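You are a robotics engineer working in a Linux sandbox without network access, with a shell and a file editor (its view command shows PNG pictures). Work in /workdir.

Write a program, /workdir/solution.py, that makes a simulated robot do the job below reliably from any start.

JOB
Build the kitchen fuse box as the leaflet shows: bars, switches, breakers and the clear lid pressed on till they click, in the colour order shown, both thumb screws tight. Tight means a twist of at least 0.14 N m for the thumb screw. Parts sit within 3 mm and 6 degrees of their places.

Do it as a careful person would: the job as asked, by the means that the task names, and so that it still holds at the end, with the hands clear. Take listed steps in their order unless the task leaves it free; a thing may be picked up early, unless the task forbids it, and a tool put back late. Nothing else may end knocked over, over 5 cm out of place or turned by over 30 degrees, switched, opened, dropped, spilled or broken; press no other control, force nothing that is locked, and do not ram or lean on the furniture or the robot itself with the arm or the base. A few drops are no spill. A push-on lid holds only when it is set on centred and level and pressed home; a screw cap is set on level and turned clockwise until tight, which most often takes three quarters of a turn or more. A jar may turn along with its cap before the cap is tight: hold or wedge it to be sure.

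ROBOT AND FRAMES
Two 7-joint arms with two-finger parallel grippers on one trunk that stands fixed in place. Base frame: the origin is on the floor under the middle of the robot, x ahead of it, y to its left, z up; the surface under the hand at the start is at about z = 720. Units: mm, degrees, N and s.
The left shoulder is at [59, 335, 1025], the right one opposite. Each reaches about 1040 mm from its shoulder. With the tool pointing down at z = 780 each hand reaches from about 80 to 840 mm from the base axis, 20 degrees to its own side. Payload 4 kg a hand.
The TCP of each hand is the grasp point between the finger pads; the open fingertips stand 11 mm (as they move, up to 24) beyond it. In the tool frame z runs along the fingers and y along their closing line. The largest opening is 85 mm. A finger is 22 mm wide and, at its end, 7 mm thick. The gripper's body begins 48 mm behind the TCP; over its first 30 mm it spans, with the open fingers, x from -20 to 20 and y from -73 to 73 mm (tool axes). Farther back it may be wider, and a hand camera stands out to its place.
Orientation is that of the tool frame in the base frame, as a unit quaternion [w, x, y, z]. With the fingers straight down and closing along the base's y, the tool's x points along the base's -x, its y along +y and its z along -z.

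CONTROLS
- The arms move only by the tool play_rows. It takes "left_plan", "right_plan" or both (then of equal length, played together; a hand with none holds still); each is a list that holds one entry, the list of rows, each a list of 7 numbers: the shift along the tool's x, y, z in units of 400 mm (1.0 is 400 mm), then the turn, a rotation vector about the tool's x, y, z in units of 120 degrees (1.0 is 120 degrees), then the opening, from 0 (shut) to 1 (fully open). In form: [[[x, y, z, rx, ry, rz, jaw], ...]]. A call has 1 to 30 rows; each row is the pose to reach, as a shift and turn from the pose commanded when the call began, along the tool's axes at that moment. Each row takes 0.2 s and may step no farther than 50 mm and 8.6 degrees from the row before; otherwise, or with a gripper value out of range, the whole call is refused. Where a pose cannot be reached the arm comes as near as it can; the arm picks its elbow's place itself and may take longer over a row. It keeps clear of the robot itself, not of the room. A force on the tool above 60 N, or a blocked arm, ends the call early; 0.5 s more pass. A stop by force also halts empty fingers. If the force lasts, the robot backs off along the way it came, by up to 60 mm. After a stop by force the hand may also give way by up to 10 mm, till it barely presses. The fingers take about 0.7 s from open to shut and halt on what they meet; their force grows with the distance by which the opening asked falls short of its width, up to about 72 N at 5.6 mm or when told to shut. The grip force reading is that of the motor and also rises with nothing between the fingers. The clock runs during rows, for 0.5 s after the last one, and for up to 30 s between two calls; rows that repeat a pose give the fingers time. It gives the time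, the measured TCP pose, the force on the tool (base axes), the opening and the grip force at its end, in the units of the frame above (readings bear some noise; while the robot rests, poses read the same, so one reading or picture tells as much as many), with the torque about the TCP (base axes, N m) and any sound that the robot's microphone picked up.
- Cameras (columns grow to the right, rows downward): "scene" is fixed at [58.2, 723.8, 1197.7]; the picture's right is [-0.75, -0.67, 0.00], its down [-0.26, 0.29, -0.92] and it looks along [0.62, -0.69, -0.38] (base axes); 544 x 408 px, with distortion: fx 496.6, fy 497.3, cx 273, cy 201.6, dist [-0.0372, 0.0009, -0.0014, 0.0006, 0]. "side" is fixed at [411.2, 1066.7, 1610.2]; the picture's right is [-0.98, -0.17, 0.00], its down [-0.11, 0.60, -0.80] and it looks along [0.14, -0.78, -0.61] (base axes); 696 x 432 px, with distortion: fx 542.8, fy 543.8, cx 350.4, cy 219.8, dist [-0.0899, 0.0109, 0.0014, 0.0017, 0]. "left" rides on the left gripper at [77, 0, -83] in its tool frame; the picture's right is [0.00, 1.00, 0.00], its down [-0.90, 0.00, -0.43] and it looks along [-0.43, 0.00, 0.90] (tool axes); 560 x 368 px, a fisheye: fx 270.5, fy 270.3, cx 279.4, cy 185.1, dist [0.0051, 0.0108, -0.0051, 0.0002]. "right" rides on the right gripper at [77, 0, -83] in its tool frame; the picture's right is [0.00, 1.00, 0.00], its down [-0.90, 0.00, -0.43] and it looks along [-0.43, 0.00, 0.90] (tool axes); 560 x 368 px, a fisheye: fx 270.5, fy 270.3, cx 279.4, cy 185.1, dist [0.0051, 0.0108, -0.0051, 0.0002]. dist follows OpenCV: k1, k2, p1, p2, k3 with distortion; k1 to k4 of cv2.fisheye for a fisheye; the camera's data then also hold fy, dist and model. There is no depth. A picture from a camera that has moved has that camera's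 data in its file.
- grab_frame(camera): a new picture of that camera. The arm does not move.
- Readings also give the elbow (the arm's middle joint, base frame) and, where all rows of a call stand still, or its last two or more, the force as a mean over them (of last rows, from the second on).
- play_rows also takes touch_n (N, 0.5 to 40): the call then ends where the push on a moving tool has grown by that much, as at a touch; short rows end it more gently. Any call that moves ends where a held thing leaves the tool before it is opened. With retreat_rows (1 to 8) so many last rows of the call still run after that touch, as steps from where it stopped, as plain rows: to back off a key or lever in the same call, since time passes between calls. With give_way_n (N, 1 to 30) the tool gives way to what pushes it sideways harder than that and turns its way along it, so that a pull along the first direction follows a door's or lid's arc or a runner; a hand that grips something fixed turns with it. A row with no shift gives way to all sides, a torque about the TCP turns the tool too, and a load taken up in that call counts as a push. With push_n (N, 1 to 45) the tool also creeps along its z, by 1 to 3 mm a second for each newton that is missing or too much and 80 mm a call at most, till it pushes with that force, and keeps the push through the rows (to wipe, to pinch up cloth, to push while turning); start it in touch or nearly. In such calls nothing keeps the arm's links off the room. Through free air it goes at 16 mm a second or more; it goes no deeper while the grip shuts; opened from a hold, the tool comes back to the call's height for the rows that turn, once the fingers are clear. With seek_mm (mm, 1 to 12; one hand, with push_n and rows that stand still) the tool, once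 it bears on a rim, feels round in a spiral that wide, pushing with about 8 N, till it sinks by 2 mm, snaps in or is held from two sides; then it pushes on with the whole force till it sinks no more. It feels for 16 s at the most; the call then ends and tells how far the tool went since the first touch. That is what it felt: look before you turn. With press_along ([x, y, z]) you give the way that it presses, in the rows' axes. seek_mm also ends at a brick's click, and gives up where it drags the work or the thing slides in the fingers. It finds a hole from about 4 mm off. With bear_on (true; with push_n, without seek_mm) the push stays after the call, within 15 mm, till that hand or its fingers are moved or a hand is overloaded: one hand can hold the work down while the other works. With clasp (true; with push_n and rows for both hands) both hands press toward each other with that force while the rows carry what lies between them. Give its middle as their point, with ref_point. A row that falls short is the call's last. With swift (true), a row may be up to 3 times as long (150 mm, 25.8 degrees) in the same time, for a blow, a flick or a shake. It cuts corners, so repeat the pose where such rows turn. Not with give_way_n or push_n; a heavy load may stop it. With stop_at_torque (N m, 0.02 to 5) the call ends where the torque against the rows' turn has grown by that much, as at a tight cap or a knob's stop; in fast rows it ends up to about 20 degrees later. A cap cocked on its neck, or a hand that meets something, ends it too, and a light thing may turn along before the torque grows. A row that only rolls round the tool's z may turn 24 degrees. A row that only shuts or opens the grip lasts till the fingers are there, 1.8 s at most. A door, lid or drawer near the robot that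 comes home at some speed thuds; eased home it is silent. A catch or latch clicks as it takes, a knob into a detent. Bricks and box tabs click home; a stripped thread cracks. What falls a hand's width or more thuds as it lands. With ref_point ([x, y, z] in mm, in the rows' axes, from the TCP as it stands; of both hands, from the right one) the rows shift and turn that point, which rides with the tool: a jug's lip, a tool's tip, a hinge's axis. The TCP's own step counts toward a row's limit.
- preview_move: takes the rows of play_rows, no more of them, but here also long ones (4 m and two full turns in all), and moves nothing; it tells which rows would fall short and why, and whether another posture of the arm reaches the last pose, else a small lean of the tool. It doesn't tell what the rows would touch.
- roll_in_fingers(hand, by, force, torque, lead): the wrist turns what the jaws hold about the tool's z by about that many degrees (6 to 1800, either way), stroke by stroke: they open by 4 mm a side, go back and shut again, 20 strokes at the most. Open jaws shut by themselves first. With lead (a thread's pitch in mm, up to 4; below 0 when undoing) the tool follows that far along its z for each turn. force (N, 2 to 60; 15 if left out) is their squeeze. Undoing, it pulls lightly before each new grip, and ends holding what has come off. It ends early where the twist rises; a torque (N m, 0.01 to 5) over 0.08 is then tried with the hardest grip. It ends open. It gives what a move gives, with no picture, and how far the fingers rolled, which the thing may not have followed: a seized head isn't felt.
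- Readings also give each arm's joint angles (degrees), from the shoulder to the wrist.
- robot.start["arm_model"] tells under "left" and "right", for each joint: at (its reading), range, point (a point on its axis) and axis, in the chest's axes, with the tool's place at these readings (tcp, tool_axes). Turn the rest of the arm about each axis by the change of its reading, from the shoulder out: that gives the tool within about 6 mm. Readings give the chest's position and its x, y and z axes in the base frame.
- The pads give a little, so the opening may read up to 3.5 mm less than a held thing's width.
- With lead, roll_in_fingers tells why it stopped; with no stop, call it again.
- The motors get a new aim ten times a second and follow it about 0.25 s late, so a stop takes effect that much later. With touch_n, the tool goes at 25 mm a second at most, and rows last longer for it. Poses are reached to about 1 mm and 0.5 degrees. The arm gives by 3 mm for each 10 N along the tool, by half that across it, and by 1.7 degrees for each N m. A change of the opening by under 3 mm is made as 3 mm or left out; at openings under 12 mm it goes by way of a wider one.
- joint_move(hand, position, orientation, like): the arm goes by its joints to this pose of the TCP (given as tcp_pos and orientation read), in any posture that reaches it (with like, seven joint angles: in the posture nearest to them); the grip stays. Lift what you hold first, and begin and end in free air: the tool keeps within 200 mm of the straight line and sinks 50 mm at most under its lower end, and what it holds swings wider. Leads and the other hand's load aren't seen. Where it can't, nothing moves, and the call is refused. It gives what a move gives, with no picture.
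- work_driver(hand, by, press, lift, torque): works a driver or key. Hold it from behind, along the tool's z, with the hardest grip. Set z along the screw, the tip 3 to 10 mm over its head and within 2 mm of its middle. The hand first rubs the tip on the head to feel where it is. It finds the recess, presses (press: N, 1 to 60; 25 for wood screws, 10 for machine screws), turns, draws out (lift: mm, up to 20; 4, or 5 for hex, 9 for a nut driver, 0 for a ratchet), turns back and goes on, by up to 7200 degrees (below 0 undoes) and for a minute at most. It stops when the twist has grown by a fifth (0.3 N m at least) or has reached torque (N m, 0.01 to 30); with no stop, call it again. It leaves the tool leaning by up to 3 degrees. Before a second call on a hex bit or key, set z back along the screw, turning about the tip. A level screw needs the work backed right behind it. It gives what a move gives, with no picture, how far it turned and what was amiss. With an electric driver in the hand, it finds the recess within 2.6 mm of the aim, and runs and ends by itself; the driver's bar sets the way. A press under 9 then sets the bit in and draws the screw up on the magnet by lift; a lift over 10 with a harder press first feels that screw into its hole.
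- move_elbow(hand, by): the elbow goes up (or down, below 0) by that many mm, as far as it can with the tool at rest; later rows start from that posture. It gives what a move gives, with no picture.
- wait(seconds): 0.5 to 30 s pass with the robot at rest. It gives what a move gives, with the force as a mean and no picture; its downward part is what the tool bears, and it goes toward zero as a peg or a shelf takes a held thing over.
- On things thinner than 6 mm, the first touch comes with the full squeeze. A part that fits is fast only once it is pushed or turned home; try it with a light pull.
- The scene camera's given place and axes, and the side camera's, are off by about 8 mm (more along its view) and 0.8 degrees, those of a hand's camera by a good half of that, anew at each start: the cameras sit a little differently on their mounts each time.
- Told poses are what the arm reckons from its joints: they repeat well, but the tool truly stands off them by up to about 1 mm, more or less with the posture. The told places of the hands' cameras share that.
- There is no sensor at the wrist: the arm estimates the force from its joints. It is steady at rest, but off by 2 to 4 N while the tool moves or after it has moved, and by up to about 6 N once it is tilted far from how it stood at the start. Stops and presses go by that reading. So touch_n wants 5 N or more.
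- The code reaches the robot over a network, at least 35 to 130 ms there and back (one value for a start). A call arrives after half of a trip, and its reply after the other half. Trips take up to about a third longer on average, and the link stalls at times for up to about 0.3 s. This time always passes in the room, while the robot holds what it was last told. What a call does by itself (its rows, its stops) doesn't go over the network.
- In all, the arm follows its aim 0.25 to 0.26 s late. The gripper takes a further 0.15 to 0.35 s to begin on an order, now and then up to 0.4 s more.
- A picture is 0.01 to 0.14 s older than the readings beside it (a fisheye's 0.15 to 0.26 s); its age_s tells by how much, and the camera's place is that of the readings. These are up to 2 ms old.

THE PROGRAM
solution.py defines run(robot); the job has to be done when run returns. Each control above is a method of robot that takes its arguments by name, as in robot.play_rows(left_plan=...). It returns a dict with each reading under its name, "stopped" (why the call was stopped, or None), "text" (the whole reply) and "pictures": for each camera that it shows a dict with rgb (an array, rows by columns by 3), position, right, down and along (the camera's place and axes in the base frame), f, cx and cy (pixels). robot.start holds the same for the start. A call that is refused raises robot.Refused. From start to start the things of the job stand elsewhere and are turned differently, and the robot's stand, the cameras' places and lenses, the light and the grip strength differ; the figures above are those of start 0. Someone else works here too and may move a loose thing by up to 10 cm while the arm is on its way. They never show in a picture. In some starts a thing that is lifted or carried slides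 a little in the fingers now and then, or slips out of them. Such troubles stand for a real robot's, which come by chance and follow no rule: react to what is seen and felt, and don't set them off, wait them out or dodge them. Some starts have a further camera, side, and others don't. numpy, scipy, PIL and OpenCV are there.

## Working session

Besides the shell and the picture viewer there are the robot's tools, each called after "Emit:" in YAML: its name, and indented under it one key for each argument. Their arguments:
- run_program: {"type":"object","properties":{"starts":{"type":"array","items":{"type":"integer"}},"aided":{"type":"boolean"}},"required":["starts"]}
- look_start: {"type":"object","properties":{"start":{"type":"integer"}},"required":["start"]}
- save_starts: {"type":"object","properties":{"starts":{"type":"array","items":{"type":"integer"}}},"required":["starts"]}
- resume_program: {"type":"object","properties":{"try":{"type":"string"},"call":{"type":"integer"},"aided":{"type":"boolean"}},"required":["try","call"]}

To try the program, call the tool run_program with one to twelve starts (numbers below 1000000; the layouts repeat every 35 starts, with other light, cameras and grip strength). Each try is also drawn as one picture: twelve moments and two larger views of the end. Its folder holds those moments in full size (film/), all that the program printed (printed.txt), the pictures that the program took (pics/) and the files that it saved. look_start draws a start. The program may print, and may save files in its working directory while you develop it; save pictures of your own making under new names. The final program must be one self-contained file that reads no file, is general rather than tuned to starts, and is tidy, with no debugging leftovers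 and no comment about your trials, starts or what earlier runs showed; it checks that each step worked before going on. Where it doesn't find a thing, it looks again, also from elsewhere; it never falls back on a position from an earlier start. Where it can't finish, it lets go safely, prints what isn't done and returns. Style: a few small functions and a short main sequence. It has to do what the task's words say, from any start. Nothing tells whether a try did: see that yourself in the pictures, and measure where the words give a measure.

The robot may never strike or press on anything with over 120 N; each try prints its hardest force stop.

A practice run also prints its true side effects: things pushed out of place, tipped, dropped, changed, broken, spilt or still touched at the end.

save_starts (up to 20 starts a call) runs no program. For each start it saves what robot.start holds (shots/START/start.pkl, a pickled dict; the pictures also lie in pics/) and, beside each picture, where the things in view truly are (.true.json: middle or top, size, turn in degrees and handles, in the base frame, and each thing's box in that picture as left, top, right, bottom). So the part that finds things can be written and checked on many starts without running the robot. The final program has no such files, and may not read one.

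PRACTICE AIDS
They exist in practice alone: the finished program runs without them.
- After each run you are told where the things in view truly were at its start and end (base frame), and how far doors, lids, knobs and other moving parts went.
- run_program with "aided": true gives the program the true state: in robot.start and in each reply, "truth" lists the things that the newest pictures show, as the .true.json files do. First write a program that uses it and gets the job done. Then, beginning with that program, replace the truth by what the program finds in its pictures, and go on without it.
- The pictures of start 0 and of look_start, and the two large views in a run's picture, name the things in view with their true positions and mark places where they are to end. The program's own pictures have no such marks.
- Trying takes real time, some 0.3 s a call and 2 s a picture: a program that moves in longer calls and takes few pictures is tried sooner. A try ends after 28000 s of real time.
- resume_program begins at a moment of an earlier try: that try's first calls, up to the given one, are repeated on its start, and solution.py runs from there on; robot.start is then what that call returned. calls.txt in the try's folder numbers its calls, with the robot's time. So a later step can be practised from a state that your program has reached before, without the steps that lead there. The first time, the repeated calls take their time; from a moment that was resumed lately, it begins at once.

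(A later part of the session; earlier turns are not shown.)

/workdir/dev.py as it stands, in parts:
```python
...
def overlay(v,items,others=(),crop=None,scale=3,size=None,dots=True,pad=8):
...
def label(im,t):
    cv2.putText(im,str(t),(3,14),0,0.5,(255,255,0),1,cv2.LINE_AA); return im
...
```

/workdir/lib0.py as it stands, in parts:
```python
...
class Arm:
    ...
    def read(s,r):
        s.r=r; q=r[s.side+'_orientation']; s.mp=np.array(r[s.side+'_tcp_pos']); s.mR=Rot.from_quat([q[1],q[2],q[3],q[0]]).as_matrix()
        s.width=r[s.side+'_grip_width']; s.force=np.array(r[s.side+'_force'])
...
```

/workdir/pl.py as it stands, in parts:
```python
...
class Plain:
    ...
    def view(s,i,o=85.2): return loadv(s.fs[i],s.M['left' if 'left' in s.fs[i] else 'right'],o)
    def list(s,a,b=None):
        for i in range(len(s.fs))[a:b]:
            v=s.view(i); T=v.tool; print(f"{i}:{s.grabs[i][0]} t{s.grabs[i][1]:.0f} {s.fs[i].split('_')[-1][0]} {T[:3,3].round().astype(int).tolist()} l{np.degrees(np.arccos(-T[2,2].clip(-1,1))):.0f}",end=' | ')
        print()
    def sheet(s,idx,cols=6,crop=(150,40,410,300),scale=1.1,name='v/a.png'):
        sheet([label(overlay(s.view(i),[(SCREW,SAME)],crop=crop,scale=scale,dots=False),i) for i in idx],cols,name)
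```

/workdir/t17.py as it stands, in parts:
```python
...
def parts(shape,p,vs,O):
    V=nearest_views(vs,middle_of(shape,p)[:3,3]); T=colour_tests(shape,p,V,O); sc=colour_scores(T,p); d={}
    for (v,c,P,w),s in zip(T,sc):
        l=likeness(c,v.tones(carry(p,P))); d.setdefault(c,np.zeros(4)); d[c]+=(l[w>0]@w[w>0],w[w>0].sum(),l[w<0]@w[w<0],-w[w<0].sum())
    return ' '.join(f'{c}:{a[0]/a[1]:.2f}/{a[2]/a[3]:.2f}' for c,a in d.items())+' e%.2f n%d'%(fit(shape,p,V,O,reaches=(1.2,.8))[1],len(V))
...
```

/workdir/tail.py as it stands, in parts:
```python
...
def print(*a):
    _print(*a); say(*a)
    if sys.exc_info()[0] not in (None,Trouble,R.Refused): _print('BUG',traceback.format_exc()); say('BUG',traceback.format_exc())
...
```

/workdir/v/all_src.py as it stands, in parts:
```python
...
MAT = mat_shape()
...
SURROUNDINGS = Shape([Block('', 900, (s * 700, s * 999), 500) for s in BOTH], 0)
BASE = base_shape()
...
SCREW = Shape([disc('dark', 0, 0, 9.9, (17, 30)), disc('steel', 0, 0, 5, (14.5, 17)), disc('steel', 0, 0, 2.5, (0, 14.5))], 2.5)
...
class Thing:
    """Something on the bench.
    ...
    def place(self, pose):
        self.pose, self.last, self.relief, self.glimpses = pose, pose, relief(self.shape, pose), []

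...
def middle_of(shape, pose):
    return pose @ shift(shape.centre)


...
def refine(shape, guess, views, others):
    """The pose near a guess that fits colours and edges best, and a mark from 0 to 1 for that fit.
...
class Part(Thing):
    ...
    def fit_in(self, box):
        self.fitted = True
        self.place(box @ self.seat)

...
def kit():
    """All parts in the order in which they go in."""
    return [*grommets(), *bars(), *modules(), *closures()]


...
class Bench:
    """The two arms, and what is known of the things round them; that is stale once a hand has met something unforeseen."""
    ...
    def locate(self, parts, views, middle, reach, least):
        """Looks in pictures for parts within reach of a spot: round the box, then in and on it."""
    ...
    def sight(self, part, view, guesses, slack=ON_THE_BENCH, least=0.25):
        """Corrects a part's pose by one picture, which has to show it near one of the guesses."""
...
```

View /workdir/v/a.png

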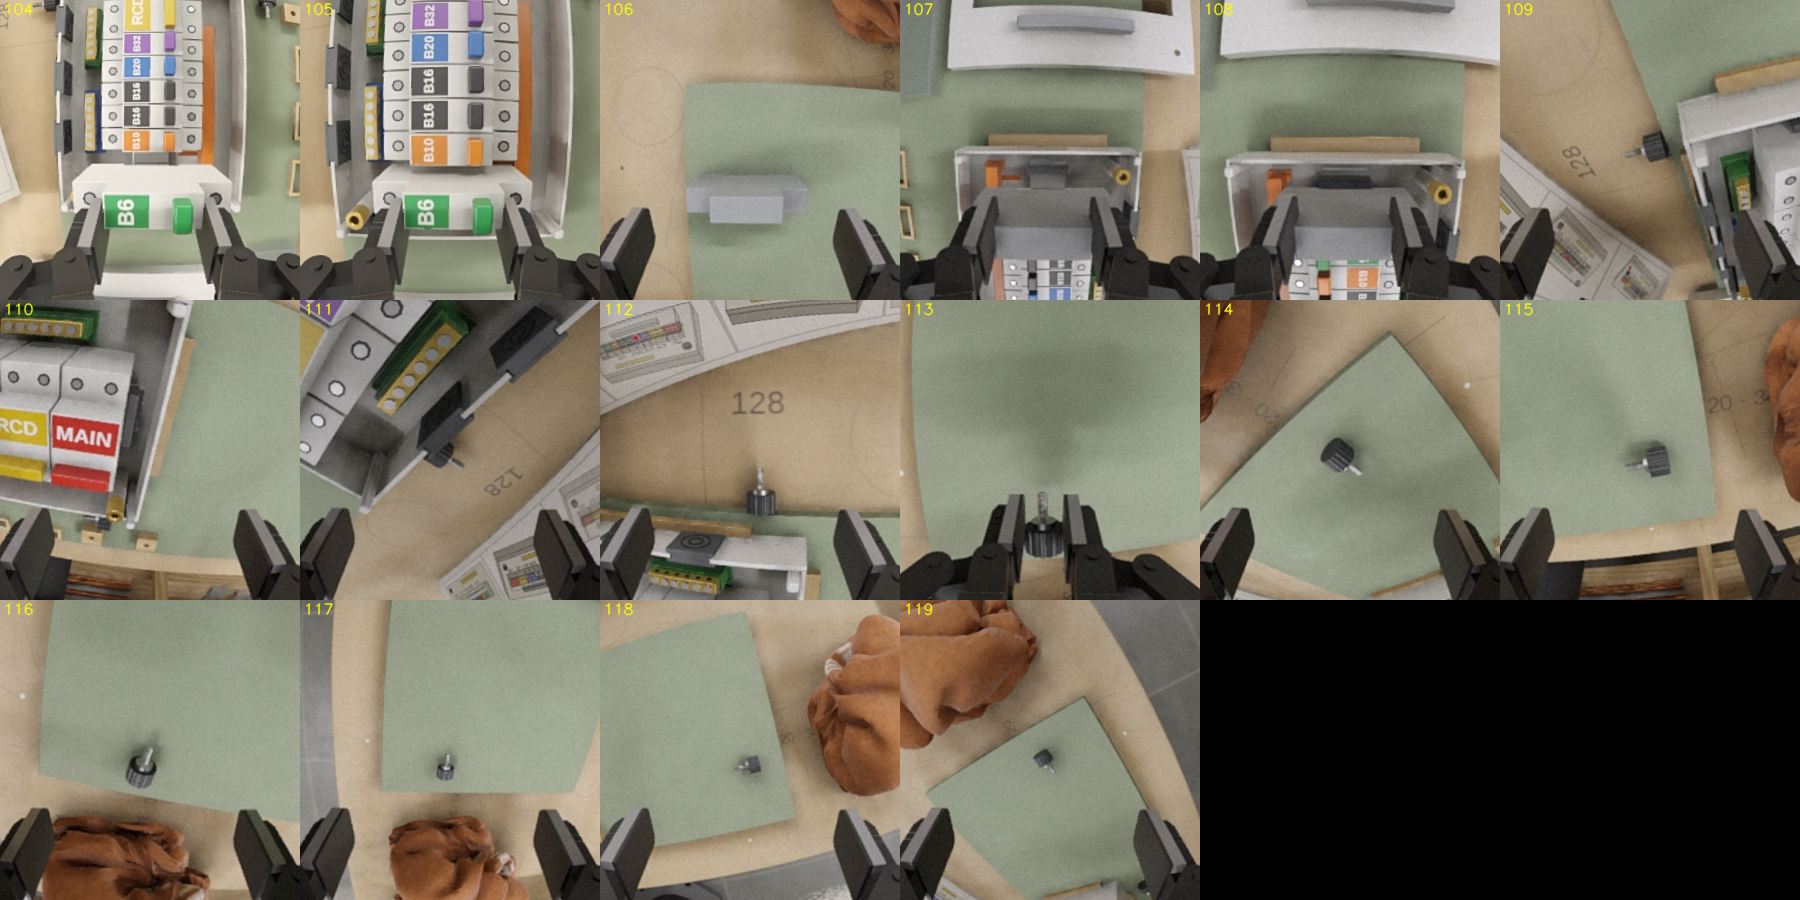

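```bash
cd /workdir && cat src/f_bench.py
```

```text
# ---------------------------------------------------------------- the bench and what is on it

TABLE, TABLE_EDGE = 720, 460
MAT_TOP = TABLE + MAT_THICKNESS
AREA_LOW, AREA_SIZE = np.array([400, -800]), (700, 1600)
BENCH_LOW, BENCH_HIGH = np.array([450, -750]), np.array([1050, 650])


class Thing:
    """Something on the bench.

    twins counts the turns about its z after which it is the same; ups are the sides that it may have on top, odd_ups unlikely ones.
    glimpses are pictures that did not show it where it was thought to be.
    """

    def __init__(self, name, shape, pose=None, twins=1, ups=(Z,), odd_ups=()):
        self.name, self.shape, self.ups, self.odd_ups = name, shape, ups, odd_ups
        self.twins, self.pose, self.last = np.array([turn(Z, k * 360 / twins) for k in range(twins)]), None, None
        if pose is not None:
            self.place(pose)

    def place(self, pose):
        self.pose, self.last, self.relief, self.glimpses = pose, pose, relief(self.shape, pose), []

    @property
    def middle(self):
        return middle_of(self.shape, self.pose)[:3, 3]

    def resting(self, up):
        """Its pose with that side on top, lying on the origin."""
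        axis = np.cross(up, Z)
        pose = turn(unit(axis) if axis.any() else X, np.degrees(np.arccos(up[2]))) @ shift(-self.shape.centre)
        return shift(0, 0, -carry(pose, self.shape.corners)[:, 2].min()) @ pose


def middle_of(shape, pose):
    return pose @ shift(shape.centre)


def relief(shape, pose):
    """The cells of the height map that a shape covers, and its height over each."""
    corners = carry(pose, shape.corners)[:, :2] - AREA_LOW
    low, high = (np.clip(c, 0, AREA_SIZE).astype(int) for c in (corners.min(0), corners.max(0) + 2))
    tops, slopes = np.zeros(high - low, np.float32), 1 / (pose[2, :3] + 1e-9)
    for block, own in zip(shape.blocks, corners.reshape(-1, 8, 2)):
        first, last = (np.clip(c, low, high).astype(int) for c in (own.min(0), own.max(0) + 2))
        cells = np.stack(np.mgrid[first[0]:last[0], first[1]:last[1]], -1) + AREA_LOW
        local = (cells - pose[:2, 3]) @ pose[:2, :3] - pose[2, 3] * pose[2, :3] - block.mid
        reach = (block.half + 0.3) * np.abs(slopes)
        enter, leave = (-local * slopes - reach).max(-1), (-local * slopes + reach).min(-1)
        met = enter < leave
        if block.round and abs(pose[2, 2]) > 0.99:
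            met &= norm(local[..., :2] + leave[..., None] * pose[2, :2]) < block.half[0]
        patch = tops[tuple(map(slice, first - low, last - low))]
        np.maximum(patch, leave * met, out=patch)
    return tuple(map(slice, low, high)), tops


def height_map(things, margin=0):
    """How high the things stand over each square millimetre, widened by a margin."""
    heights = np.full(AREA_SIZE, TABLE, np.float32)
    for cells, tops in (thing.relief for thing in things):
        np.maximum(heights[cells], tops, out=heights[cells])
    return cv2.dilate(heights, cv2.getStructuringElement(cv2.MORPH_ELLIPSE, (2 * margin + 1,) * 2))


def height_at(heights, points):
    cells = np.clip(points[..., :2] - AREA_LOW + 0.5, 0, np.array(AREA_SIZE) - 1).astype(int)
    return heights[cells[..., 0], cells[..., 1]]


def solids(things):
    return [(thing.shape, thing.pose) for thing in things]


# ---------------------------------------------------------------- finding things by colour and outline

HUES = {'red': (-4, 0.3), 'cloth': (-46, 0.42), 'orange': (-50, 0.4), 'brass': (-72, 0.38), 'yellow': (-84, 0.38),
        'green': (-141, 0.3), 'blue': (122, 0.18), 'purple': (61, 0.2)}
SHADES = {'white': (-0.65, 9), 'grey': (-0.95, 0.7), 'steel': (-1.2, 9), 'dark': (-9, -0.25)}
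CELL, LEVELS = 3, 12 * np.arange(8)
LATTICE = np.array(list(itertools.product((-1, 0, 1), repeat=3)))
SEARCH_STEPS = np.r_[np.zeros((1, 6)), np.eye(6), -np.eye(6)]


def likeness(colour, tones):
    """How like the colour the tones are, from -1 to 1; daylight may tinge a neutral shade blue."""
    red, blue, light = np.moveaxis(tones, -1, 0)
    depth = np.hypot(red, blue)
    if colour == 'clear':
        return np.clip(blue * 12 + 1.6, -1, 1)
    if colour == 'metal':
        pale = (depth < 0.3) & (red > -0.05) & (light > -0.25)
        return np.maximum(likeness('brass', tones), pale * 1.7 - 1)
    if colour in HUES:
        hue, least = HUES[colour]
        off = (np.degrees(np.arctan2(blue, red)) - hue + 180) % 360 - 180
        return 2 / (1 + (off / 18) ** 4) / (1 + (least / (depth + 1e-3)) ** 6) - 1
    low, high = SHADES[colour]
    tinge = np.hypot(red, np.minimum(blue, blue / 2))
    neutral = 1 / (1 + (tinge / (0.105 + 0.08 * np.maximum(-0.7 - light, 0))) ** 6)
    return 2 * neutral * np.clip(np.minimum(light - low, high - light) * 4 + 0.5, 0, 1) - 1


def probes(shape, pose, eye):
    """For each colour: points that should show it, with weights above zero, and points beside them that should not."""
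    eye, groups = carry(inv(pose), eye[None])[0], []
    facing = (unit(eye - shape.face) * shape.face_out).sum(1) * ~shape.hides(SAME, eye, shape.face)
    outward = unit(shape.edge_a + shape.edge_b) * shape.step
    edge_seen = ~shape.hides(SAME, eye, shape.edge)
    for colour, piece in shape.pieces.items():
        inside = np.flatnonzero((shape.face_colour == colour) & (facing > 0.25))
        beside = np.flatnonzero((shape.edge_colour == colour) & edge_seen)
        beside = beside[~piece.hides(SAME, eye, 2 * shape.edge[beside] + 0.8 * outward[beside] - eye)]
        if colour != 'mark' and len(inside) and len(beside):
            share = facing[inside].sum() ** 0.3
            inside, beside = inside[::len(inside) // 50 + 1], beside[::len(beside) // 50 + 1]
            weights = np.r_[facing[inside] / facing[inside].sum(), np.full(len(beside), -1 / len(beside))]
            groups.append((colour, np.r_[shape.face[inside], (shape.edge + outward)[beside]], weights * share))
    total = sum(np.abs(weights).sum() for _, _, weights in groups)
    return [(colour, points, weights / total) for colour, points, weights in groups]


def silhouettes(view, others):
    """A mask of the pixels that show the other things or the hand."""
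    mask = np.zeros(view.rgb.shape[:2], np.uint8)
    for shape, pose in [*others, view.hand]:
        for block in shape.blocks:
            outline = view.project(carry(pose, block.mid + block.half * LATTICE))
            cv2.fillConvexPoly(mask, cv2.convexHull(outline.round().astype(np.int32)), 1)
    return cv2.dilate(mask, np.ones((3, 3)))


class Scan:
    """The ground from above: at several heights over it, what the pictures most nearly overhead show beside the others."""

    def __init__(self, views, ground, others, low, high):
        points = np.stack(np.meshgrid(LEVELS, *map(np.arange, low, high, (CELL, CELL)), indexing='ij'), -1)[..., [1, 2, 0]].astype(np.float32)
        self.heights = height_map(ground + others)
        points[..., 2] += height_at(cv2.morphologyEx(height_map(ground, 1), cv2.MORPH_OPEN, np.ones((40, 40))), points)
        self.floor, flat = points[0], points.reshape(-1, 3)
        steep = np.array([unit(view.pose[:3, 3].astype(np.float32) - flat)[:, 2] for view in views])
        for view, own in zip(views, steep):
            near = np.flatnonzero(own > 0.7)
            pixels = view.project(flat[near])
            own[near] += view.inside(pixels) & (sample(silhouettes(view, solids(others)), pixels) == 0)
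        tones = np.full((3, *flat.shape), np.nan, np.float32)
        for rank, chosen in enumerate(np.argsort(-steep, 0)[:3]):
            for index, view in enumerate(views):
                seen = (chosen == index) & (steep[index] > 1)
                tones[rank, seen] = view.tones(flat[seen])
        self.tones, self.layers = tones.reshape(3, *points.shape), {}

    def layer(self, colour, depth):
        """How well so many pictures agree on this colour at each spot and height."""
        if (colour, depth) not in self.layers:
            like = likeness(colour, self.tones[:depth])
            mean = np.nansum(like, 0) / np.isfinite(like).sum(0).clip(1)
            self.layers[colour, depth] = np.nan_to_num((mean + np.fmin.reduce(like)) / 2, nan=-1).astype(np.float32)
        return self.layers[colour, depth]

    def spots(self, shape, rest, depth, count):
        """The places and headings at which the top view of a resting shape fits best; those off the mat crowd out none on it."""
        pad, size = int(norm(shape.high - shape.low) / CELL), self.floor.shape[:2]
        groups = [(np.pad(self.layer(colour, depth), ((0,), (pad,), (pad,)), 'edge'), points, weights)
                  for colour, points, weights in probes(shape, rest, 900 * Z)]
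        best, best_yaw = np.full(size, -1.0), np.zeros(size)
        for yaw in range(0, 360, 12):
            score = np.zeros(size, np.float32)
            for layer, points, weights in groups:
                cells = np.round((carry(turn(Z, yaw) @ rest, points) - Z) / (CELL, CELL, 12)).astype(int) + (pad, pad, 0)
                for (i, j, k), weight in zip(cells, weights):
                    cv2.scaleAdd(layer[min(max(k, 0), len(LEVELS) - 1), i:i + size[0], j:j + size[1]], weight, score, score)
            best_yaw[score > best], best = yaw, np.maximum(best, score)
        peaks = sorted(map(tuple, np.argwhere((best == cv2.dilate(best, np.ones((9, 9)))) & (best > 0.12))), key=lambda cell: -best[cell])
        spots = []
        for spot in (shift(self.floor[cell]) @ turn(Z, best_yaw[cell]) for cell in peaks):
            rivals = sum(other[2, 3] > min(spot[2, 3], MAT_TOP) - 2 for other in spots)
            if rivals < count and rests_on(self.heights, shape, spot @ rest, 0.45):
                spots.append(spot)
        return spots

    def guesses(self, thing, ups, count, mix):
        """Likely poses of a thing; with mix, each spot is tried with every side on top."""
        rests, found = [thing.resting(up) for up in ups], []
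        for rest, depth in itertools.product(rests, (1, 3)):
            for spot, other in itertools.product(self.spots(thing.shape, rest, depth, count), rests if mix else [rest]):
                if all(np.abs(apart(spot @ other, pose) / (5, 5, 5, 15, 15, 15)).max() > 1 for pose in found):
                    found.append(spot @ other)
        return found


def colour_tests(shape, pose, views, others):
    """The probes that each picture shows of a shape near this pose; those beside it must not fall on the others."""
    tests = []
    for view in views:
        eye = view.pose[:3, 3]
        for colour, points, weights in probes(shape, pose, eye):
            seen = unhidden(view, eye + (carry(pose, points) - eye) * np.where(weights < 0, 1.6, 1)[:, None], weights != 0, others)
            tests.append((view, colour, points[seen], weights[seen]))
    return tests


def colour_scores(tests, poses):
    """For each test, how well the colours in its picture fit the poses."""
    return np.array([likeness(colour, view.tones(carry(poses, points))) @ weights for view, colour, points, weights in tests])


def colour_mark(tests, pose):
    """From 0 to 1: how much more often each of the colours shows on the shape than beside it."""
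    sums = collections.defaultdict(lambda: np.zeros((2, 2)))
    for view, colour, points, weights in tests:
        hits = likeness(colour, view.tones(carry(pose, points))) / 2 + 0.5
        sums[colour] += np.array([hits, 0 * hits + 1]) @ np.c_[weights, -weights].clip(0)
    hits, totals = np.reshape(list(sums.values()), (-1, 2, 2)).transpose(1, 0, 2)
    return strict_mean(hits / (totals + 0.025) @ BOTH, totals[:, 0]) if tests else 0.0


def lacks_colour(tests, pose):
    """Whether a shape has colours other than pale ones, and the pictures do not show them."""
    tests = [test for test in tests if test[1] in (*HUES, 'dark')]
    return bool(tests) and colour_mark(tests, pose) < 0.1


def settle(shape, pose, views, others, sizes, freedom=np.ones(6)):
    """Shifts and turns a guess about its middle until the colours fit no better."""
    scale = freedom * np.repeat([1, 100 / norm(shape.high - shape.low)], 3)
    for size in sizes:
        tests = colour_tests(shape, pose, views, others)
        for _ in range(8 if tests else 0):
            middle = middle_of(shape, pose)
            gains = colour_scores(tests, nudge(middle, SEARCH_STEPS * scale * size) @ shift(-shape.centre)).sum(0)
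            steps = np.r_[SEARCH_STEPS[[0, gains.argmax()]], [unit(np.maximum(gains - gains[0], 0) @ SEARCH_STEPS) * k for k in (0.7, 1.4)]]
            poses = nudge(middle, steps * scale * size) @ shift(-shape.centre)
            best = colour_scores(tests, poses).sum(0).argmax()
            pose = poses[best]
            if best == 0:
                break
    return pose


def nearest_views(views, point, count=5):
    """The pictures that show a spot from closest by."""
    clear = [view for view in views if len(unhidden(view, point[None], [True], []))]
    return sorted(clear, key=lambda view: norm(view.pose[:3, 3] - point) / unit(view.pose[:3, 3] - point)[2])[:count]


def neighbours(shape, pose, others):
    """Those of the others that stand close enough to hide part of a shape."""
    middle, size = middle_of(shape, pose)[None, :3, 3], norm(shape.high - shape.low) / 2
    return [(other, place) for other, place in others
            if norm((np.abs(carry(inv(place), middle)[0] - other.centre) - (other.high - other.low) / 2).clip(0)) < size + 50]


def refine(shape, guess, views, others):
    """The pose near a guess that fits colours and edges best, and a mark from 0 to 1 for that fit.

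    The mark is cut where the shape's own colour does not show, as the modules differ in little else.
    """
    views, others = nearest_views(views, middle_of(shape, guess)[:3, 3]), neighbours(shape, guess, others)
    pose = settle(shape, guess, views, others, (5, 2.5))
    if colour_mark(colour_tests(shape, pose, views, others), pose) < 0.12:
        return pose, 0.0
    pose, support = fit(shape, pose, views, others, pivot=middle_of(shape, pose), reaches=(3, 2, 1.5, 1.2, 0.8))
    tests = colour_tests(shape, pose, views, others)
    return pose, abs(support * colour_mark(tests, pose)) ** 0.5 * (0.7 if lacks_colour(tests, pose) else 1)


def rests_on(heights, shape, pose, sunk=0.2):
    """Whether a shape at this pose lies on the bench, and neither floats nor sticks in something else."""
    points = carry(pose, shape.face)
    below = height_at(heights, points)
    return (np.mean(points[:, 2] < below - 5) < sunk and np.mean(points[:, 2] < np.minimum(below, MAT_TOP) - 7) < sunk / 4
            and (points[:, 2] - below).min() < 8 and points[:, 0].mean() > TABLE_EDGE + 11)


def reversed_pose(shape, pose, axis=Z):
    """The pose turned half round about an axis through its middle."""
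    return nudge(middle_of(shape, pose), np.r_[0, 0, 0, 180 * axis]) @ shift(-shape.centre)


def oddness(pose):
    """What speaks against a pose: things seldom lean or stand on their heads."""
    lean = np.degrees(np.arccos(np.abs(pose[2, :3]).max().clip(0, 1)))
    return 0.004 * np.clip(lean - 8, 0, 30) + 0.08 * (pose[2, 2] < -0.7)


def laid_flat(shape, pose, play=2.5):
    """The pose, made to lie flat on the mat or the table if it all but does."""
    axis = np.abs(pose[2, :3]).argmax()
    tilt = np.degrees(np.cross(pose[:3, axis] * np.sign(pose[2, axis]), Z))
    flat = nudge(middle_of(shape, pose), np.r_[0, 0, 0, tilt]) @ shift(-shape.centre)
    flats = [shift(0, 0, floor - carry(flat, shape.corners)[:, 2].min()) @ flat for floor in (MAT_TOP, TABLE)]
    return next((flat for flat in flats if norm(carry(flat, shape.corners) - carry(pose, shape.corners)).max() < play), pose)


def bedded(shape, pose, views, others):
    """The pose fitted anew as one that lies flat, if it is nearly that."""
    flat, middle = laid_flat(shape, pose, 7), middle_of(shape, pose)[:3, 3]
    if flat is pose:
        return pose
    return fit(shape, flat, nearest_views(views, middle), neighbours(shape, flat, others), (3, 3, 0.05, 0.05, 0.05, 3), shift(middle))[0]


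def find(things, views, ground, others, low, high, least):
    """Places those of the things that the pictures show on the ground.

    The best fits come first, and shapes of several colours prove more than plain ones; of like things, the one last seen nearest is taken.
    """
    others = list(others)
    for stage, needed in enumerate(np.maximum((0.53, 0.42, 0.33), least)):
        missing, fits, hiding = [thing for thing in things if thing.pose is None], [], solids(ground[1:] + others)
        scan = missing and Scan(views, ground, others, low, high)
        for shape, thing in {thing.shape: thing for thing in missing}.items():
            alike = [other.last for other in missing if other.shape is shape]
            guesses = scan.guesses(thing, thing.ups + thing.odd_ups * (stage == 2), 1 + stage + len(alike), stage > 0)
            for guess in guesses + [last for last in alike if last is not None]:
                pose, mark = refine(shape, guess, views, hiding)
                fits.append((shape, pose, mark))
                for axis, mistakable in ((Z, pose[2, 2] < 0.8), (pose[:3, 2], len(thing.twins) == 1)):
                    if mistakable and mark > 0.3:
                        fits.append((shape, *refine(shape, reversed_pose(shape, pose, axis), views, hiding)))
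        for shape, pose, mark in sorted(fits, key=lambda found: oddness(found[1]) - found[2] - 0.06 * len(found[0].pieces)):
            alike = [thing for thing in missing if thing.shape is shape and thing.pose is None]
            if alike and mark > max(needed, least + oddness(pose)) and rests_on(height_map(ground + others), shape, pose):
                thing = min(alike, key=lambda thing: 150 if thing.last is None else norm((thing.last - pose)[:3, 3]))
                thing.place(bedded(shape, pose, views, hiding))
                others.append(thing)


def find_leaflet(views, box, others):
    """The pose of the leaflet, which leans back on its stand behind the box."""
    grid = np.array([(x, y, -MAT_THICKNESS, 0, 0, yaw) for x in range(110, 260, 15) for y in range(-200, 201, 20) for yaw in range(-25, 26, 5)])
    poses = box @ twist(grid) @ turn(Y, 30)
    pose, views = poses[len(poses) // 2], nearest_views(views, carry(box, 200 * X[None])[0])
    for _ in range(2):
        pose = poses[colour_scores(colour_tests(LEAFLET, pose, views, others), poses).sum(0).argmax()]
    return fit(LEAFLET, settle(LEAFLET, pose, views, others, (8, 4, 2), np.array([1, 1, 0, 0, 0, 1])), views, others, slack=(5, 5, 1, 0.3, 1, 3))


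def find_heaps(scan):
    """Cuboids round the heaps of cloth."""
    mask = cv2.morphologyEx(np.uint8(scan.layer('cloth', 3)[0] > -0.05), cv2.MORPH_OPEN, np.ones((5, 5)))
    for j, i, wide, long, area in cv2.connectedComponentsWithStats(mask)[2][1:]:
        if area * CELL ** 2 > 8000:
            blocks = [Block('', long * CELL - 2 * inset, wide * CELL - 2 * inset, (0, top)) for inset, top in ((0, 70), (25, 125))]
            yield Thing('cloth', Shape(blocks, 0), shift(*scan.floor[i + long // 2, j + wide // 2, :2], TABLE))
```

```bash
cd /workdir && cat src/c_view.py | sed -n 1,175p; for s in 240 242 243 248 250 251; do echo "== $s"; cat runs/042_start$s/printed.txt; done
```

```text
# ---------------------------------------------------------------- pictures and model fits

FREE = (10, 10, 10, 10, 10, 10)
WOBBLE, STEADY = np.repeat([0.4, 0.1], 3), np.repeat([0.02, 0.005], 3)
TONES = np.array([[1, 0, 1 / 3], [-1, -1, 1 / 3], [0, 1, 1 / 3]])
CAMERA = shift(77, 0, -83) @ turn(Y, -25.5) @ turn(Z, 90)


class Mount:
    """The correction from a hand camera's told place to its true one, and the colour that it shows for white."""

    def __init__(self):
        self.error, self.white = SAME, np.array([142, 136, 127])


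class View:
    """One picture of a hand camera."""

    def __init__(self, picture, mount, opening):
        self.rgb, self.mount, self.opening = picture['rgb'].astype(np.float32), mount, opening
        self.focal, self.centre = np.array([picture['f'], picture['fy']]), np.array([picture['cx'], picture['cy']])
        self.dist, self.told = np.array(picture['dist']), camera_pose(picture)
        self.tool = self.told @ inv(CAMERA)

    @property
    def pose(self):
        return self.told @ self.mount.error

    @property
    def hand(self):
        return hand_shape(round(self.opening)), self.tool

    def project(self, points):
        pose = self.pose
        local = (points - pose[:3, 3]) @ pose[:3, :3]
        off_axis = np.hypot(local[..., 0], local[..., 1]) + 1e-6
        angle = np.arctan2(off_axis, local[..., 2])
        scale = angle * np.polyval([*self.dist[::-1], 1], angle * angle) / off_axis
        return local[..., :2] * scale[..., None] * self.focal + self.centre

    def tones(self, points):
        """Red against green, blue against green and lightness, as logarithms, where the points fall."""
        return np.log((sample(self.rgb, self.project(points)) + 4) / (self.mount.white + 4)) @ TONES

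    def inside(self, pixels, margin=3):
        size = np.array(self.rgb.shape[1::-1])
        return (pixels > margin).all(-1) & (pixels < size - margin).all(-1) & (norm(pixels - self.centre) < 285 - margin)


def camera_pose(picture):
    pose = shift(picture['position'])
    pose[:3, :3] = Rotation.from_matrix(np.array([picture[k] for k in ('right', 'down', 'along')]).T).as_matrix()
    return pose


def sample(image, pixels):
    """Values of an image between its pixels."""
    flat = np.zeros((pixels.size // 2000 + 1, 1000, 2), np.float32)
    flat.ravel()[:pixels.size] = pixels.ravel()
    values = cv2.remap(image, flat, None, cv2.INTER_LINEAR, borderMode=cv2.BORDER_REPLICATE)
    return values.reshape((-1,) + image.shape[2:])[:pixels.size // 2].reshape(pixels.shape[:-1] + image.shape[2:])


def unhidden(view, points, keep, things):
    """Those of the kept points that are in the picture and behind none of the things."""
    keep = np.flatnonzero(keep)
    keep = keep[view.inside(view.project(points[keep]))]
    for shape, pose in [*things, view.hand]:
        keep = keep[~shape.hides(pose, view.pose[:3, 3], points[keep])]
    return keep


def seen_edges(view, shape, pose, others):
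    """Indices of the shape's edge points that the view shows."""
    points = carry(pose, shape.edge)
    sight = unit((view.pose[:3, 3] - points) @ pose[:3, :3])
    a, b = (sight * shape.edge_a).sum(1), (sight * shape.edge_b).sum(1)
    smooth = (shape.edge_a * shape.edge_b).sum(1) > 0.5
    return unhidden(view, points, np.where(smooth, a * b < 0, np.maximum(a, b) > 0), [(shape, pose), *others])


def trace(view, points, along, reach):
    """For points on model edges: pixels across to the picture's edge, its strength, and pixels per mm of shift."""
    pixels = view.project(points)
    slopes = np.stack([view.project(points + 0.1 * axis) - pixels for axis in (X, Y, Z)], -1) * 10
    tangent = unit((slopes @ along[..., None])[..., 0])
    normal = tangent[:, ::-1] * (1, -1)
    offsets = np.arange(-np.ceil(1.6 * reach) - 1.5, np.ceil(1.6 * reach) + 1.6, 0.5)
    line = pixels[:, None] + offsets[:, None] * normal[:, None]
    profile = sum(sample(view.rgb, line + k * tangent[:, None]) for k in (-1.5, 0, 1.5)) / 3
    contrast = norm(profile[:, 2:] - profile[:, :-2]) / np.sqrt(profile[:, 1:-1].mean(-1) / 120 + 0.1)
    offsets, before, here, after = offsets[2:-2], contrast[:, :-2], contrast[:, 1:-1], contrast[:, 2:]
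    merit = np.sqrt(here) * ((here >= before) & (here >= after)) * np.exp(-0.5 * (offsets / reach) ** 2)
    if reach < 1.5:
        across, lengthwise = (d @ pixels.T - (d * pixels).sum(1)[:, None] for d in (normal, tangent))
        rival = (np.abs(lengthwise) < 4) & (np.abs(tangent @ tangent.T) > 0.9) & (np.abs(across) > 0.7)
        for side in BOTH:
            merit *= side * offsets <= np.where(rival & (side * across > 0), side * across / 2, 99).min(1)[:, None]
    best = np.arange(len(points)), merit.argmax(1)
    fine = (before - after)[best] / (2 * (before + after - 2 * here)[best] - 1e-6)
    strength = here[best] * (merit[best] > 0)
    return offsets[best[1]] + 0.5 * fine.clip(-1, 1), strength ** 2 / (strength ** 2 + 100), (normal[:, None] @ slopes)[:, 0]


def edge_marks(view, shape, poses, others=()):
    """For poses near the first: how sharply the picture shows the shape's edges, its outline above all, as a logarithm."""
    seen = seen_edges(view, shape, poses[0], others)
    points, sight = carry(poses, shape.edge[seen]), carry(inv(poses[0]), view.pose[None, :3, 3]) - shape.edge[seen]
    pixels = view.project(points)
    across = unit(view.project(points + shape.edge_along[seen] @ poses[0, :3, :3].T) - pixels)[..., ::-1] * (0.8, -0.8)
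    one, other = sample(view.rgb, pixels + across), sample(view.rgb, pixels - across)
    contrast = norm(one - other) / np.sqrt((one + other).mean(-1) / 240 + 0.1)
    inner = (sight * shape.edge_a[seen]).sum(1) * (sight * shape.edge_b[seen]).sum(1) > 0
    groups = 2 * shape.edge_group[seen] + inner
    groups = np.unique(groups)[:, None] == groups
    sizes, floors = groups.sum(1), np.where(groups @ inner, 0.6, 0.1)
    return np.log(contrast / (contrast + 15) @ groups.T / sizes + floors) @ np.sqrt(sizes) / np.sqrt(sizes).sum().clip(1)


def leverage(slopes, points, pivot):
    """Pixels that each point moves for a small twist in the pivot's frame."""
    return np.c_[slopes @ pivot[:3, :3], np.radians(np.cross(points - pivot[:3, 3], slopes)) @ pivot[:3, :3]]


def twisted(pose, pivot, step):
    return pivot @ twist(step) @ inv(pivot) @ pose


def strict_mean(shares, weights):
    """A mean that counts a share near zero heavily."""
    return float(np.exp(np.average(np.log(np.maximum(shares, 0) + 0.08), weights=weights + 1e-9)) - 0.08)


def fit(shape, guess, views, others=(), slack=FREE, pivot=None, reaches=(3, 2, 1.2, 0.8), wobble=WOBBLE, remount=0.0):
    """Lays the shape's edges on those in the pictures; returns its pose and the share of its edges that were met.

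    slack is the guess's uncertainty in the pivot's frame and wobble that of each camera place.
    With remount, the error that all pictures of one camera share is put into its mount.
    """
    pivot, count = guess if pivot is None else pivot, len(views)
    same = np.array([[a.mount is b.mount for a in views] for b in views], float)
    doubt = np.kron(same, np.diag(remount * np.repeat([25, 0.25], 3))) + np.kron(np.eye(count), np.diag(wobble ** 2))
    prior = block_diag(np.diag(1 / np.square(slack)), inv(doubt))
    steps, seen = np.zeros((count + 1, 6)), [None] * count
    for stage, reach in enumerate(reaches):
        pose, rows, gaps, strengths, groups = twisted(guess, pivot, steps[0]), [], [], [], []
        for k, view in enumerate(views):
            place = twisted(pose, view.pose, -steps[k + 1])
            if stage % 2 == 0:
                seen[k] = seen_edges(view, shape, place, others)
            if len(seen[k]) > 3:
                points = carry(place, shape.edge[seen[k]])
                gap, strength, slopes = trace(view, points, shape.edge_along[seen[k]] @ place[:3, :3].T, reach)
                row = np.zeros((len(points), count + 1, 6))
                row[:, 0], row[:, k + 1] = leverage(slopes, points, pivot), -leverage(slopes, points, view.pose)
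                rows.append(row.reshape(len(points), -1)), gaps.append(gap), strengths.append(strength)
                groups.append(shape.edge_group[seen[k]])
        if not rows:
            return guess, 0.0
        rows, gaps, strengths = np.vstack(rows), np.concatenate(gaps), np.concatenate(strengths)
        step = np.zeros(steps.size)
        for _ in range(4):
            weighted = rows.T * strengths / (1 + (2 * (gaps - rows @ step) / reach) ** 2) / reach
            step = np.linalg.solve(weighted @ rows + prior, weighted @ gaps - prior @ steps.ravel())
        steps += step.reshape(-1, 6)
    for mount in {view.mount for view in views} if remount else ():
        mount.error = mount.error @ twist(steps[1:][[view.mount is mount for view in views]].mean(0))
    groups, met = np.concatenate(groups), strengths * np.exp(-((gaps - rows @ step) / 0.8) ** 2)
    sizes = np.bincount(groups)
    return twisted(guess, pivot, steps[0]), strict_mean(np.bincount(groups, met) / sizes.clip(1), np.sqrt(sizes))
== 240
Trouble: the hand has no room with the thumb screw
Trouble: the hand has no room with the thumb screw
The fuse box is built.
== 242
Trouble: the blank module was not grasped as planned
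Trouble: the thumb screw is not free for the fingers
Trouble: the thumb screw has slipped out of the fingers
The fuse box is built.
== 243
Trouble: the thumb screw was not grasped as planned
Trouble: the thumb screw was not grasped as planned
Trouble: the hand has no room with the thumb screw
Trouble: the thumb screw does not go in
The fuse box is built.
== 248
Trouble: the busbar was not grasped as planned
Trouble: the thumb screw was not grasped as planned
The fuse box is built.
== 250
Trouble: the black breaker has slid in the fingers
Trouble: the black breaker has slipped out of the fingers
Trouble: the cover is not where it was
The fuse box is built.
== 251
Trouble: the blue breaker has slid in the fingers
Trouble: the blue breaker has slipped out of the fingers
Trouble: operands could not be broadcast together with shapes (6,0) (0,0) 
Trouble: the blue breaker has slid in the fingers
Trouble: the blue breaker has slipped out of the fingers
The fuse box is built.
```

```bash
cd /workdir && export OMP_NUM_THREADS=1 && cat > t103.py <<'E'
exec(open('/workdir/pl.py').read())
for s in (240,242,243,248):
    p=Plain(f'042_start{s}'); n=len(p.fs); print(s,n,s%35); p.list(n-(58 if s==243 else 34))
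E
timeout 500 python t103.py
```

```text
240 131 30
97:687 t1240 l [754, 30, 877] l30 | 98:691 t1247 l [753, 30, 855] l30 | 99:699 t1258 l [752, 30, 849] l31 | 100:705 t1273 r [591, -285, 807] l30 | 101:715 t1291 r [644, -115, 844] l60 | 102:721 t1303 r [609, -338, 796] l27 | 103:732 t1324 r [585, -380, 825] l18 | 104:736 t1332 r [621, -357, 824] l12 | 105:742 t1343 r [587, -331, 822] l18 | 106:746 t1351 r [548, -297, 941] l10 | 107:751 t1360 r [569, -355, 954] l25 | 108:756 t1369 r [542, -410, 940] l10 | 109:760 t1380 r [612, -335, 807] l30 | 110:770 t1397 r [643, -114, 845] l60 | 111:776 t1408 r [610, -337, 795] l27 | 112:787 t1428 r [585, -379, 825] l18 | 113:791 t1436 r [619, -357, 824] l12 | 114:797 t1448 r [587, -331, 821] l18 | 115:801 t1455 r [548, -295, 941] l10 | 116:806 t1464 r [568, -354, 954] l25 | 117:811 t1472 r [541, -410, 941] l10 | 118:815 t1483 r [610, -338, 806] l30 | 119:825 t1500 r [644, -115, 845] l60 | 120:829 t1504 r [642, -116, 845] l61 | 121:841 t1518 r [643, -118, 847] l63 | 122:847 t1527 r [644, -101, 865] l0 | 123:937 t1707 l [553, -134, 820] l15 | 124:945 t1720 l [771, 117, 852] l15 | 125:949 t1725 l [772, 115, 851] l13 | 126:958 t1736 l [773, 115, 849] l12 | 127:962 t1741 l [771, 115, 866] l15 | 128:1044 t1941 l [562, 306, 809] l15 | 129:1052 t1954 l [707, -10, 859] l15 | 130:1056 t1959 l [707, -9, 857] l15 | 
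242 188 32
154:1025 t1941 l [844, -1, 800] l30 | 155:1034 t1958 l [560, 454, 872] l26 | 156:1037 t1961 l [740, 453, 912] l26 | 157:1040 t1965 l [741, 275, 911] l26 | 158:1043 t1968 l [560, 274, 872] l25 | 159:1046 t1972 l [561, 95, 872] l26 | 160:1051 t1978 l [741, 95, 911] l26 | 161:1058 t1991 r [560, -455, 883] l25 | 162:1062 t1996 r [741, -454, 912] l25 | 163:1065 t2000 r [740, -274, 912] l26 | 164:1068 t2003 r [561, -274, 872] l26 | 165:1071 t2006 r [561, -94, 873] l26 | 166:1076 t2013 r [740, -94, 911] l26 | 167:1079 t2027 r [770, -48, 844] l18 | 168:1083 t2035 r [664, -77, 853] l12 | 169:1087 t2044 r [758, -21, 844] l18 | 170:1091 t2050 r [735, 12, 919] l10 | 171:1094 t2055 r [813, -13, 942] l25 | 172:1097 t2060 r [778, -87, 919] l10 | 173:1104 t2086 l [849, -2, 798] l30 | 174:1114 t2101 l [671, -209, 800] l30 | 175:1124 t2123 r [658, -231, 821] l18 | 176:1130 t2134 r [688, -201, 823] l12 | 177:1134 t2142 r [650, -183, 821] l18 | 178:1139 t2155 r [681, -224, 808] l30 | 179:1149 t2173 r [751, 122, 848] l60 | 180:1153 t2178 r [750, 122, 848] l63 | 181:1162 t2197 l [747, 101, 877] l18 | 182:1165 t2205 l [687, 144, 859] l12 | 183:1168 t2212 l [762, 148, 876] l18 | 184:1171 t2218 l [771, 117, 866] l15 | 185:1255 t2416 l [567, 275, 808] l15 | 186:1263 t2428 l [708, -9, 859] l15 | 187:1267 t2434 l [709, -9, 858] l15 | 
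243 168 33
110:758 t1376 r [561, -187, 940] l10 | 111:763 t1396 r [590, -117, 828] l45 | 112:774 t1420 r [600, -259, 794] l45 | 113:782 t1431 r [588, -290, 820] l18 | 114:788 t1443 r [620, -261, 823] l12 | 115:792 t1450 r [583, -241, 821] l18 | 116:797 t1462 r [598, -282, 807] l30 | 117:807 t1481 r [644, -116, 844] l60 | 118:811 t1486 r [641, -112, 842] l60 | 119:828 t1507 r [641, -115, 846] l60 | 120:834 t1515 r [644, -100, 865] l0 | 121:922 t1690 r [596, -360, 806] l0 | 122:930 t1703 r [595, -264, 795] l0 | 123:940 t1719 r [588, -289, 820] l18 | 124:944 t1727 r [619, -262, 824] l12 | 125:950 t1738 r [582, -242, 821] l18 | 126:954 t1745 r [537, -214, 940] l10 | 127:959 t1754 r [568, -269, 954] l25 | 128:964 t1762 r [550, -327, 941] l10 | 129:970 t1778 l [574, -264, 804] l45 | 130:982 t1806 r [580, -288, 821] l18 | 131:986 t1812 r [611, -259, 823] l12 | 132:990 t1819 r [574, -240, 821] l18 | 133:994 t1827 r [529, -213, 941] l10 | 134:999 t1836 r [560, -266, 954] l25 | 135:1004 t1844 r [543, -326, 941] l10 | 136:1012 t1864 l [582, -265, 805] l45 | 137:1024 t1889 r [589, -290, 821] l18 | 138:1028 t1896 r [620, -261, 824] l12 | 139:1034 t1907 r [583, -240, 820] l18 | 140:1039 t1927 r [588, -270, 804] l45 | 141:1045 t1942 r [584, -271, 807] l30 | 142:1055 t1962 r [752, 121, 849] l60 | 143:1059 t1966 r [756, 119, 846] l60 | 144:1129 t2060 r [611, -336, 794] l30 | 145:1141 t2078 l [539, 482, 892] l25 | 146:1146 t2085 l [719, 482, 931] l25 | 147:1149 t2090 l [718, 300, 932] l26 | 148:1154 t2098 l [539, 302, 893] l26 | 149:1157 t2101 l [539, 121, 893] l26 | 150:1162 t2108 l [720, 121, 932] l26 | 151:1169 t2120 r [538, -481, 892] l25 | 152:1174 t2127 r [719, -481, 932] l26 | 153:1177 t2132 r [719, -299, 932] l26 | 154:1182 t2140 r [539, -302, 892] l25 | 155:1185 t2144 r [539, -121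, 892] l25 | 156:1190 t2152 r [719, -121, 932] l26 | 157:1193 t2164 r [585, -381, 825] l18 | 158:1197 t2171 r [620, -357, 823] l12 | 159:1201 t2178 r [587, -331, 821] l18 | 160:1205 t2186 r [611, -337, 806] l45 | 161:1213 t2198 r [752, 115, 846] l45 | 162:1217 t2202 r [754, 115, 847] l42 | 163:1226 t2213 r [754, 114, 848] l42 | 164:1232 t2227 l [772, 116, 866] l15 | 165:1326 t2443 l [545, 303, 808] l15 | 166:1334 t2455 l [708, -10, 859] l15 | 167:1338 t2460 l [708, -11, 856] l15 | 
248 151 3
117:814 t1495 l [753, 2, 875] l30 | 118:818 t1501 l [754, 4, 852] l33 | 119:826 t1512 l [754, 4, 849] l33 | 120:832 t1526 r [546, -187, 822] l18 | 121:836 t1533 r [570, -152, 822] l12 | 122:840 t1540 r [530, -140, 821] l18 | 123:844 t1548 r [480, -124, 941] l10 | 124:849 t1558 r [521, -170, 955] l25 | 125:854 t1567 r [517, -231, 940] l10 | 126:858 t1588 r [570, -156, 811] l15 | 127:868 t1610 r [547, -187, 820] l18 | 128:872 t1618 r [572, -151, 824] l12 | 129:876 t1625 r [531, -139, 821] l18 | 130:880 t1632 r [481, -122, 941] l10 | 131:885 t1641 r [523, -168, 955] l25 | 132:890 t1650 r [518, -230, 941] l10 | 133:894 t1675 r [571, -154, 810] l15 | 134:903 t1692 r [664, -359, 799] l0 | 135:913 t1710 r [665, -384, 821] l18 | 136:917 t1718 r [699, -362, 824] l12 | 137:923 t1730 r [667, -336, 820] l18 | 138:929 t1742 r [660, -359, 807] l30 | 139:939 t1762 r [643, -165, 845] l60 | 140:943 t1766 r [642, -166, 845] l61 | 141:951 t1776 r [643, -166, 845] l62 | 142:957 t1785 r [643, -151, 865] l0 | 143:1040 t1956 r [577, -417, 824] l45 | 144:1049 t1975 r [753, 70, 848] l45 | 145:1053 t1980 r [753, 71, 850] l43 | 146:1061 t1990 r [753, 71, 851] l43 | 147:1067 t2004 l [767, 62, 867] l30 | 148:1159 t2227 r [567, 263, 808] l15 | 149:1167 t2239 r [707, -19, 859] l15 | 150:1171 t2244 r [707, -17, 856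] l17 | 
```

```bash
cd /workdir && export OMP_NUM_THREADS=1 && cat t100.py; cat > fb.py <<'E'
exec(open('/workdir/pl.py').read())
class FakeArm:
    load=None
def fake(p,nfit):
    b=Bench.__new__(Bench); b.arms=[]; b.parts=kit(); b.mat,b.base,b.stale=Thing('mat',MAT),Thing('base',BASE),False
    b.mat.place(p.box); b.base.place(p.box); b.scenery=[Thing('clutter',SURROUNDINGS,p.box)]
    for q in b.parts[:nfit]: q.fit_in(p.box)
    return b
def desc(T):
    m=middle_of(SCREW,T); return f'mid {m[:3,3].round(1)} axis {T[:3,2].round(2)}'
E
cat > t104.py <<'E'
exec(open('/workdir/fb.py').read())
ims=[]
for s,seqs in ((243,[(123,129,(600,-264)),(130,136,(595,-264)),(137,140,(600,-264))]),(248,[(120,126,(560,-160)),(127,133,(560,-160))])):
    p=Plain(f'042_start{s}')
    for a,k,spot in seqs:
        b=fake(p,16); sc=b.parts[16]; vs=[p.view(i) for i in range(a,k)]
        b.locate([sc],vs[:3],np.array(spot),90,0.5)
        if sc.pose is None: b.locate([sc],vs,np.array(spot),230,0)
        print(s,a,desc(sc.pose),refine(SCREW,sc.pose,vs[:3],[])[1])
        for v in vs[:3]: ims.append(label(overlay(v,[(SCREW,sc.pose)],size=(260,220),pad=14),f'{s} {a}'))
        v=p.view(k); ims.append(label(overlay(v,[(SCREW,sc.pose)],size=(260,220),pad=14),f'pick {k}'))
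        print('   ',b.sight(sc,v,[sc.pose]),desc(sc.pose))
        ims.append(label(overlay(v,[(SCREW,sc.pose)],size=(260,220),pad=14),f'sighted {k}'))
        ims.append(overlay(v,[(SCREW,sc.pose)],size=(260,220),pad=14,dots=False))
sheet(ims,6)
E
timeout 500 python t104.py
```

```text
exec(open('/workdir/dev.py').read())
d='038_start236'
calls=[l.split() for l in open(f'runs/{d}/calls.txt')]; grabs=[int(c[0]) for c in calls if c[3]=='grab_frame']
fs=files(f'runs/{d}')[-len(grabs):]; M,box=pickle.load(open('v/cal236.pkl','rb')); ld=lambda f,o=85.2:loadv(f,M['left' if 'left' in f else 'right'],o)
box=upright_at(box,732); views=[ld(f) for f in fs[:12]]
b=Bench.__new__(Bench); b.parts=kit(); b.mat,b.base=Thing('mat',MAT,box),Thing('base',BASE,box)
class A: load=None
b.arms=[A(),A()]
b.scenery=[Thing('leaflet',LEAFLET,find_leaflet(views,box,solids([b.base]))[0]),Thing('clutter',SURROUNDINGS,box),*find_heaps(Scan(views,[b.mat],[],BENCH_LOW,BENCH_HIGH))]
print(b.take_stock(views),[(p.name,p.middle.round().tolist()) for p in b.parts])
for p in b.parts[:6]: p.fit_in(box)
v=ld(fs[grabs.index(449)]); held=shift(0,0,-5)@inv(shift(0,0,-45)@v.tool)@b.parts[6].pose; b.parts[6].handled=True
st=dict(parts=[(p.pose,p.sure,False,p.fitted,p.tumbled,p.handled,p.last) for p in b.parts],box=box,scenery=[(t.name,[(x.mid,x.half) for x in t.shape.blocks],t.pose) for t in b.scenery],
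 arms=[dict(error=M[s].error,white=M[s].white,bias=0,held=held,grip=35.8,jaw=0 if s=='right' else 85,load=6 if s=='right' else None) for s in('left','right')])
pickle.dump(([],[('state',456,6,st)]),open(f'runs/{d}/log.pkl','wb'))
243 123 mid [ 597.6 -264.5  739.4] axis [-1.    0.   -0.02] 0.48683320811934183
    [0.2743888193931362, 0.32754931571383783] mid [ 599.8 -260.3  739.1] axis [-0.99 -0.15 -0.02]
243 130 mid [ 605.  -264.4  741.9] axis [-1.   -0.06 -0.  ] 0.5150603764004184
    [0.2443083375040542, 0.28980292896299803] mid [ 600.2 -262.6  741.7] axis [-0.99 -0.12 -0.  ]
243 137 mid [ 610.9 -262.2  741.9] axis [-0.93 -0.36 -0.  ] 0.5510489704472087
    [0.3279423136890856, 0.357722620052582] mid [ 607.9 -263.4  741.4] axis [-0.95 -0.31 -0.  ]
248 120 mid [ 552.3 -157.9  741.9] axis [ 0.97 -0.25  0.  ] 0.47209946978071
    [0.4366045127173033, 0.446769115361925] mid [ 552.7 -157.4  741.9] axis [ 0.97 -0.24  0.  ]
248 127 mid [ 553.1 -156.5  741.9] axis [ 0.97 -0.25 -0.  ] 0.49388021999082593
    [0.42794289823973497, 0.41875863686965775] mid [ 554.1 -155.6  741.9] axis [ 0.97 -0.25  0.  ]
```

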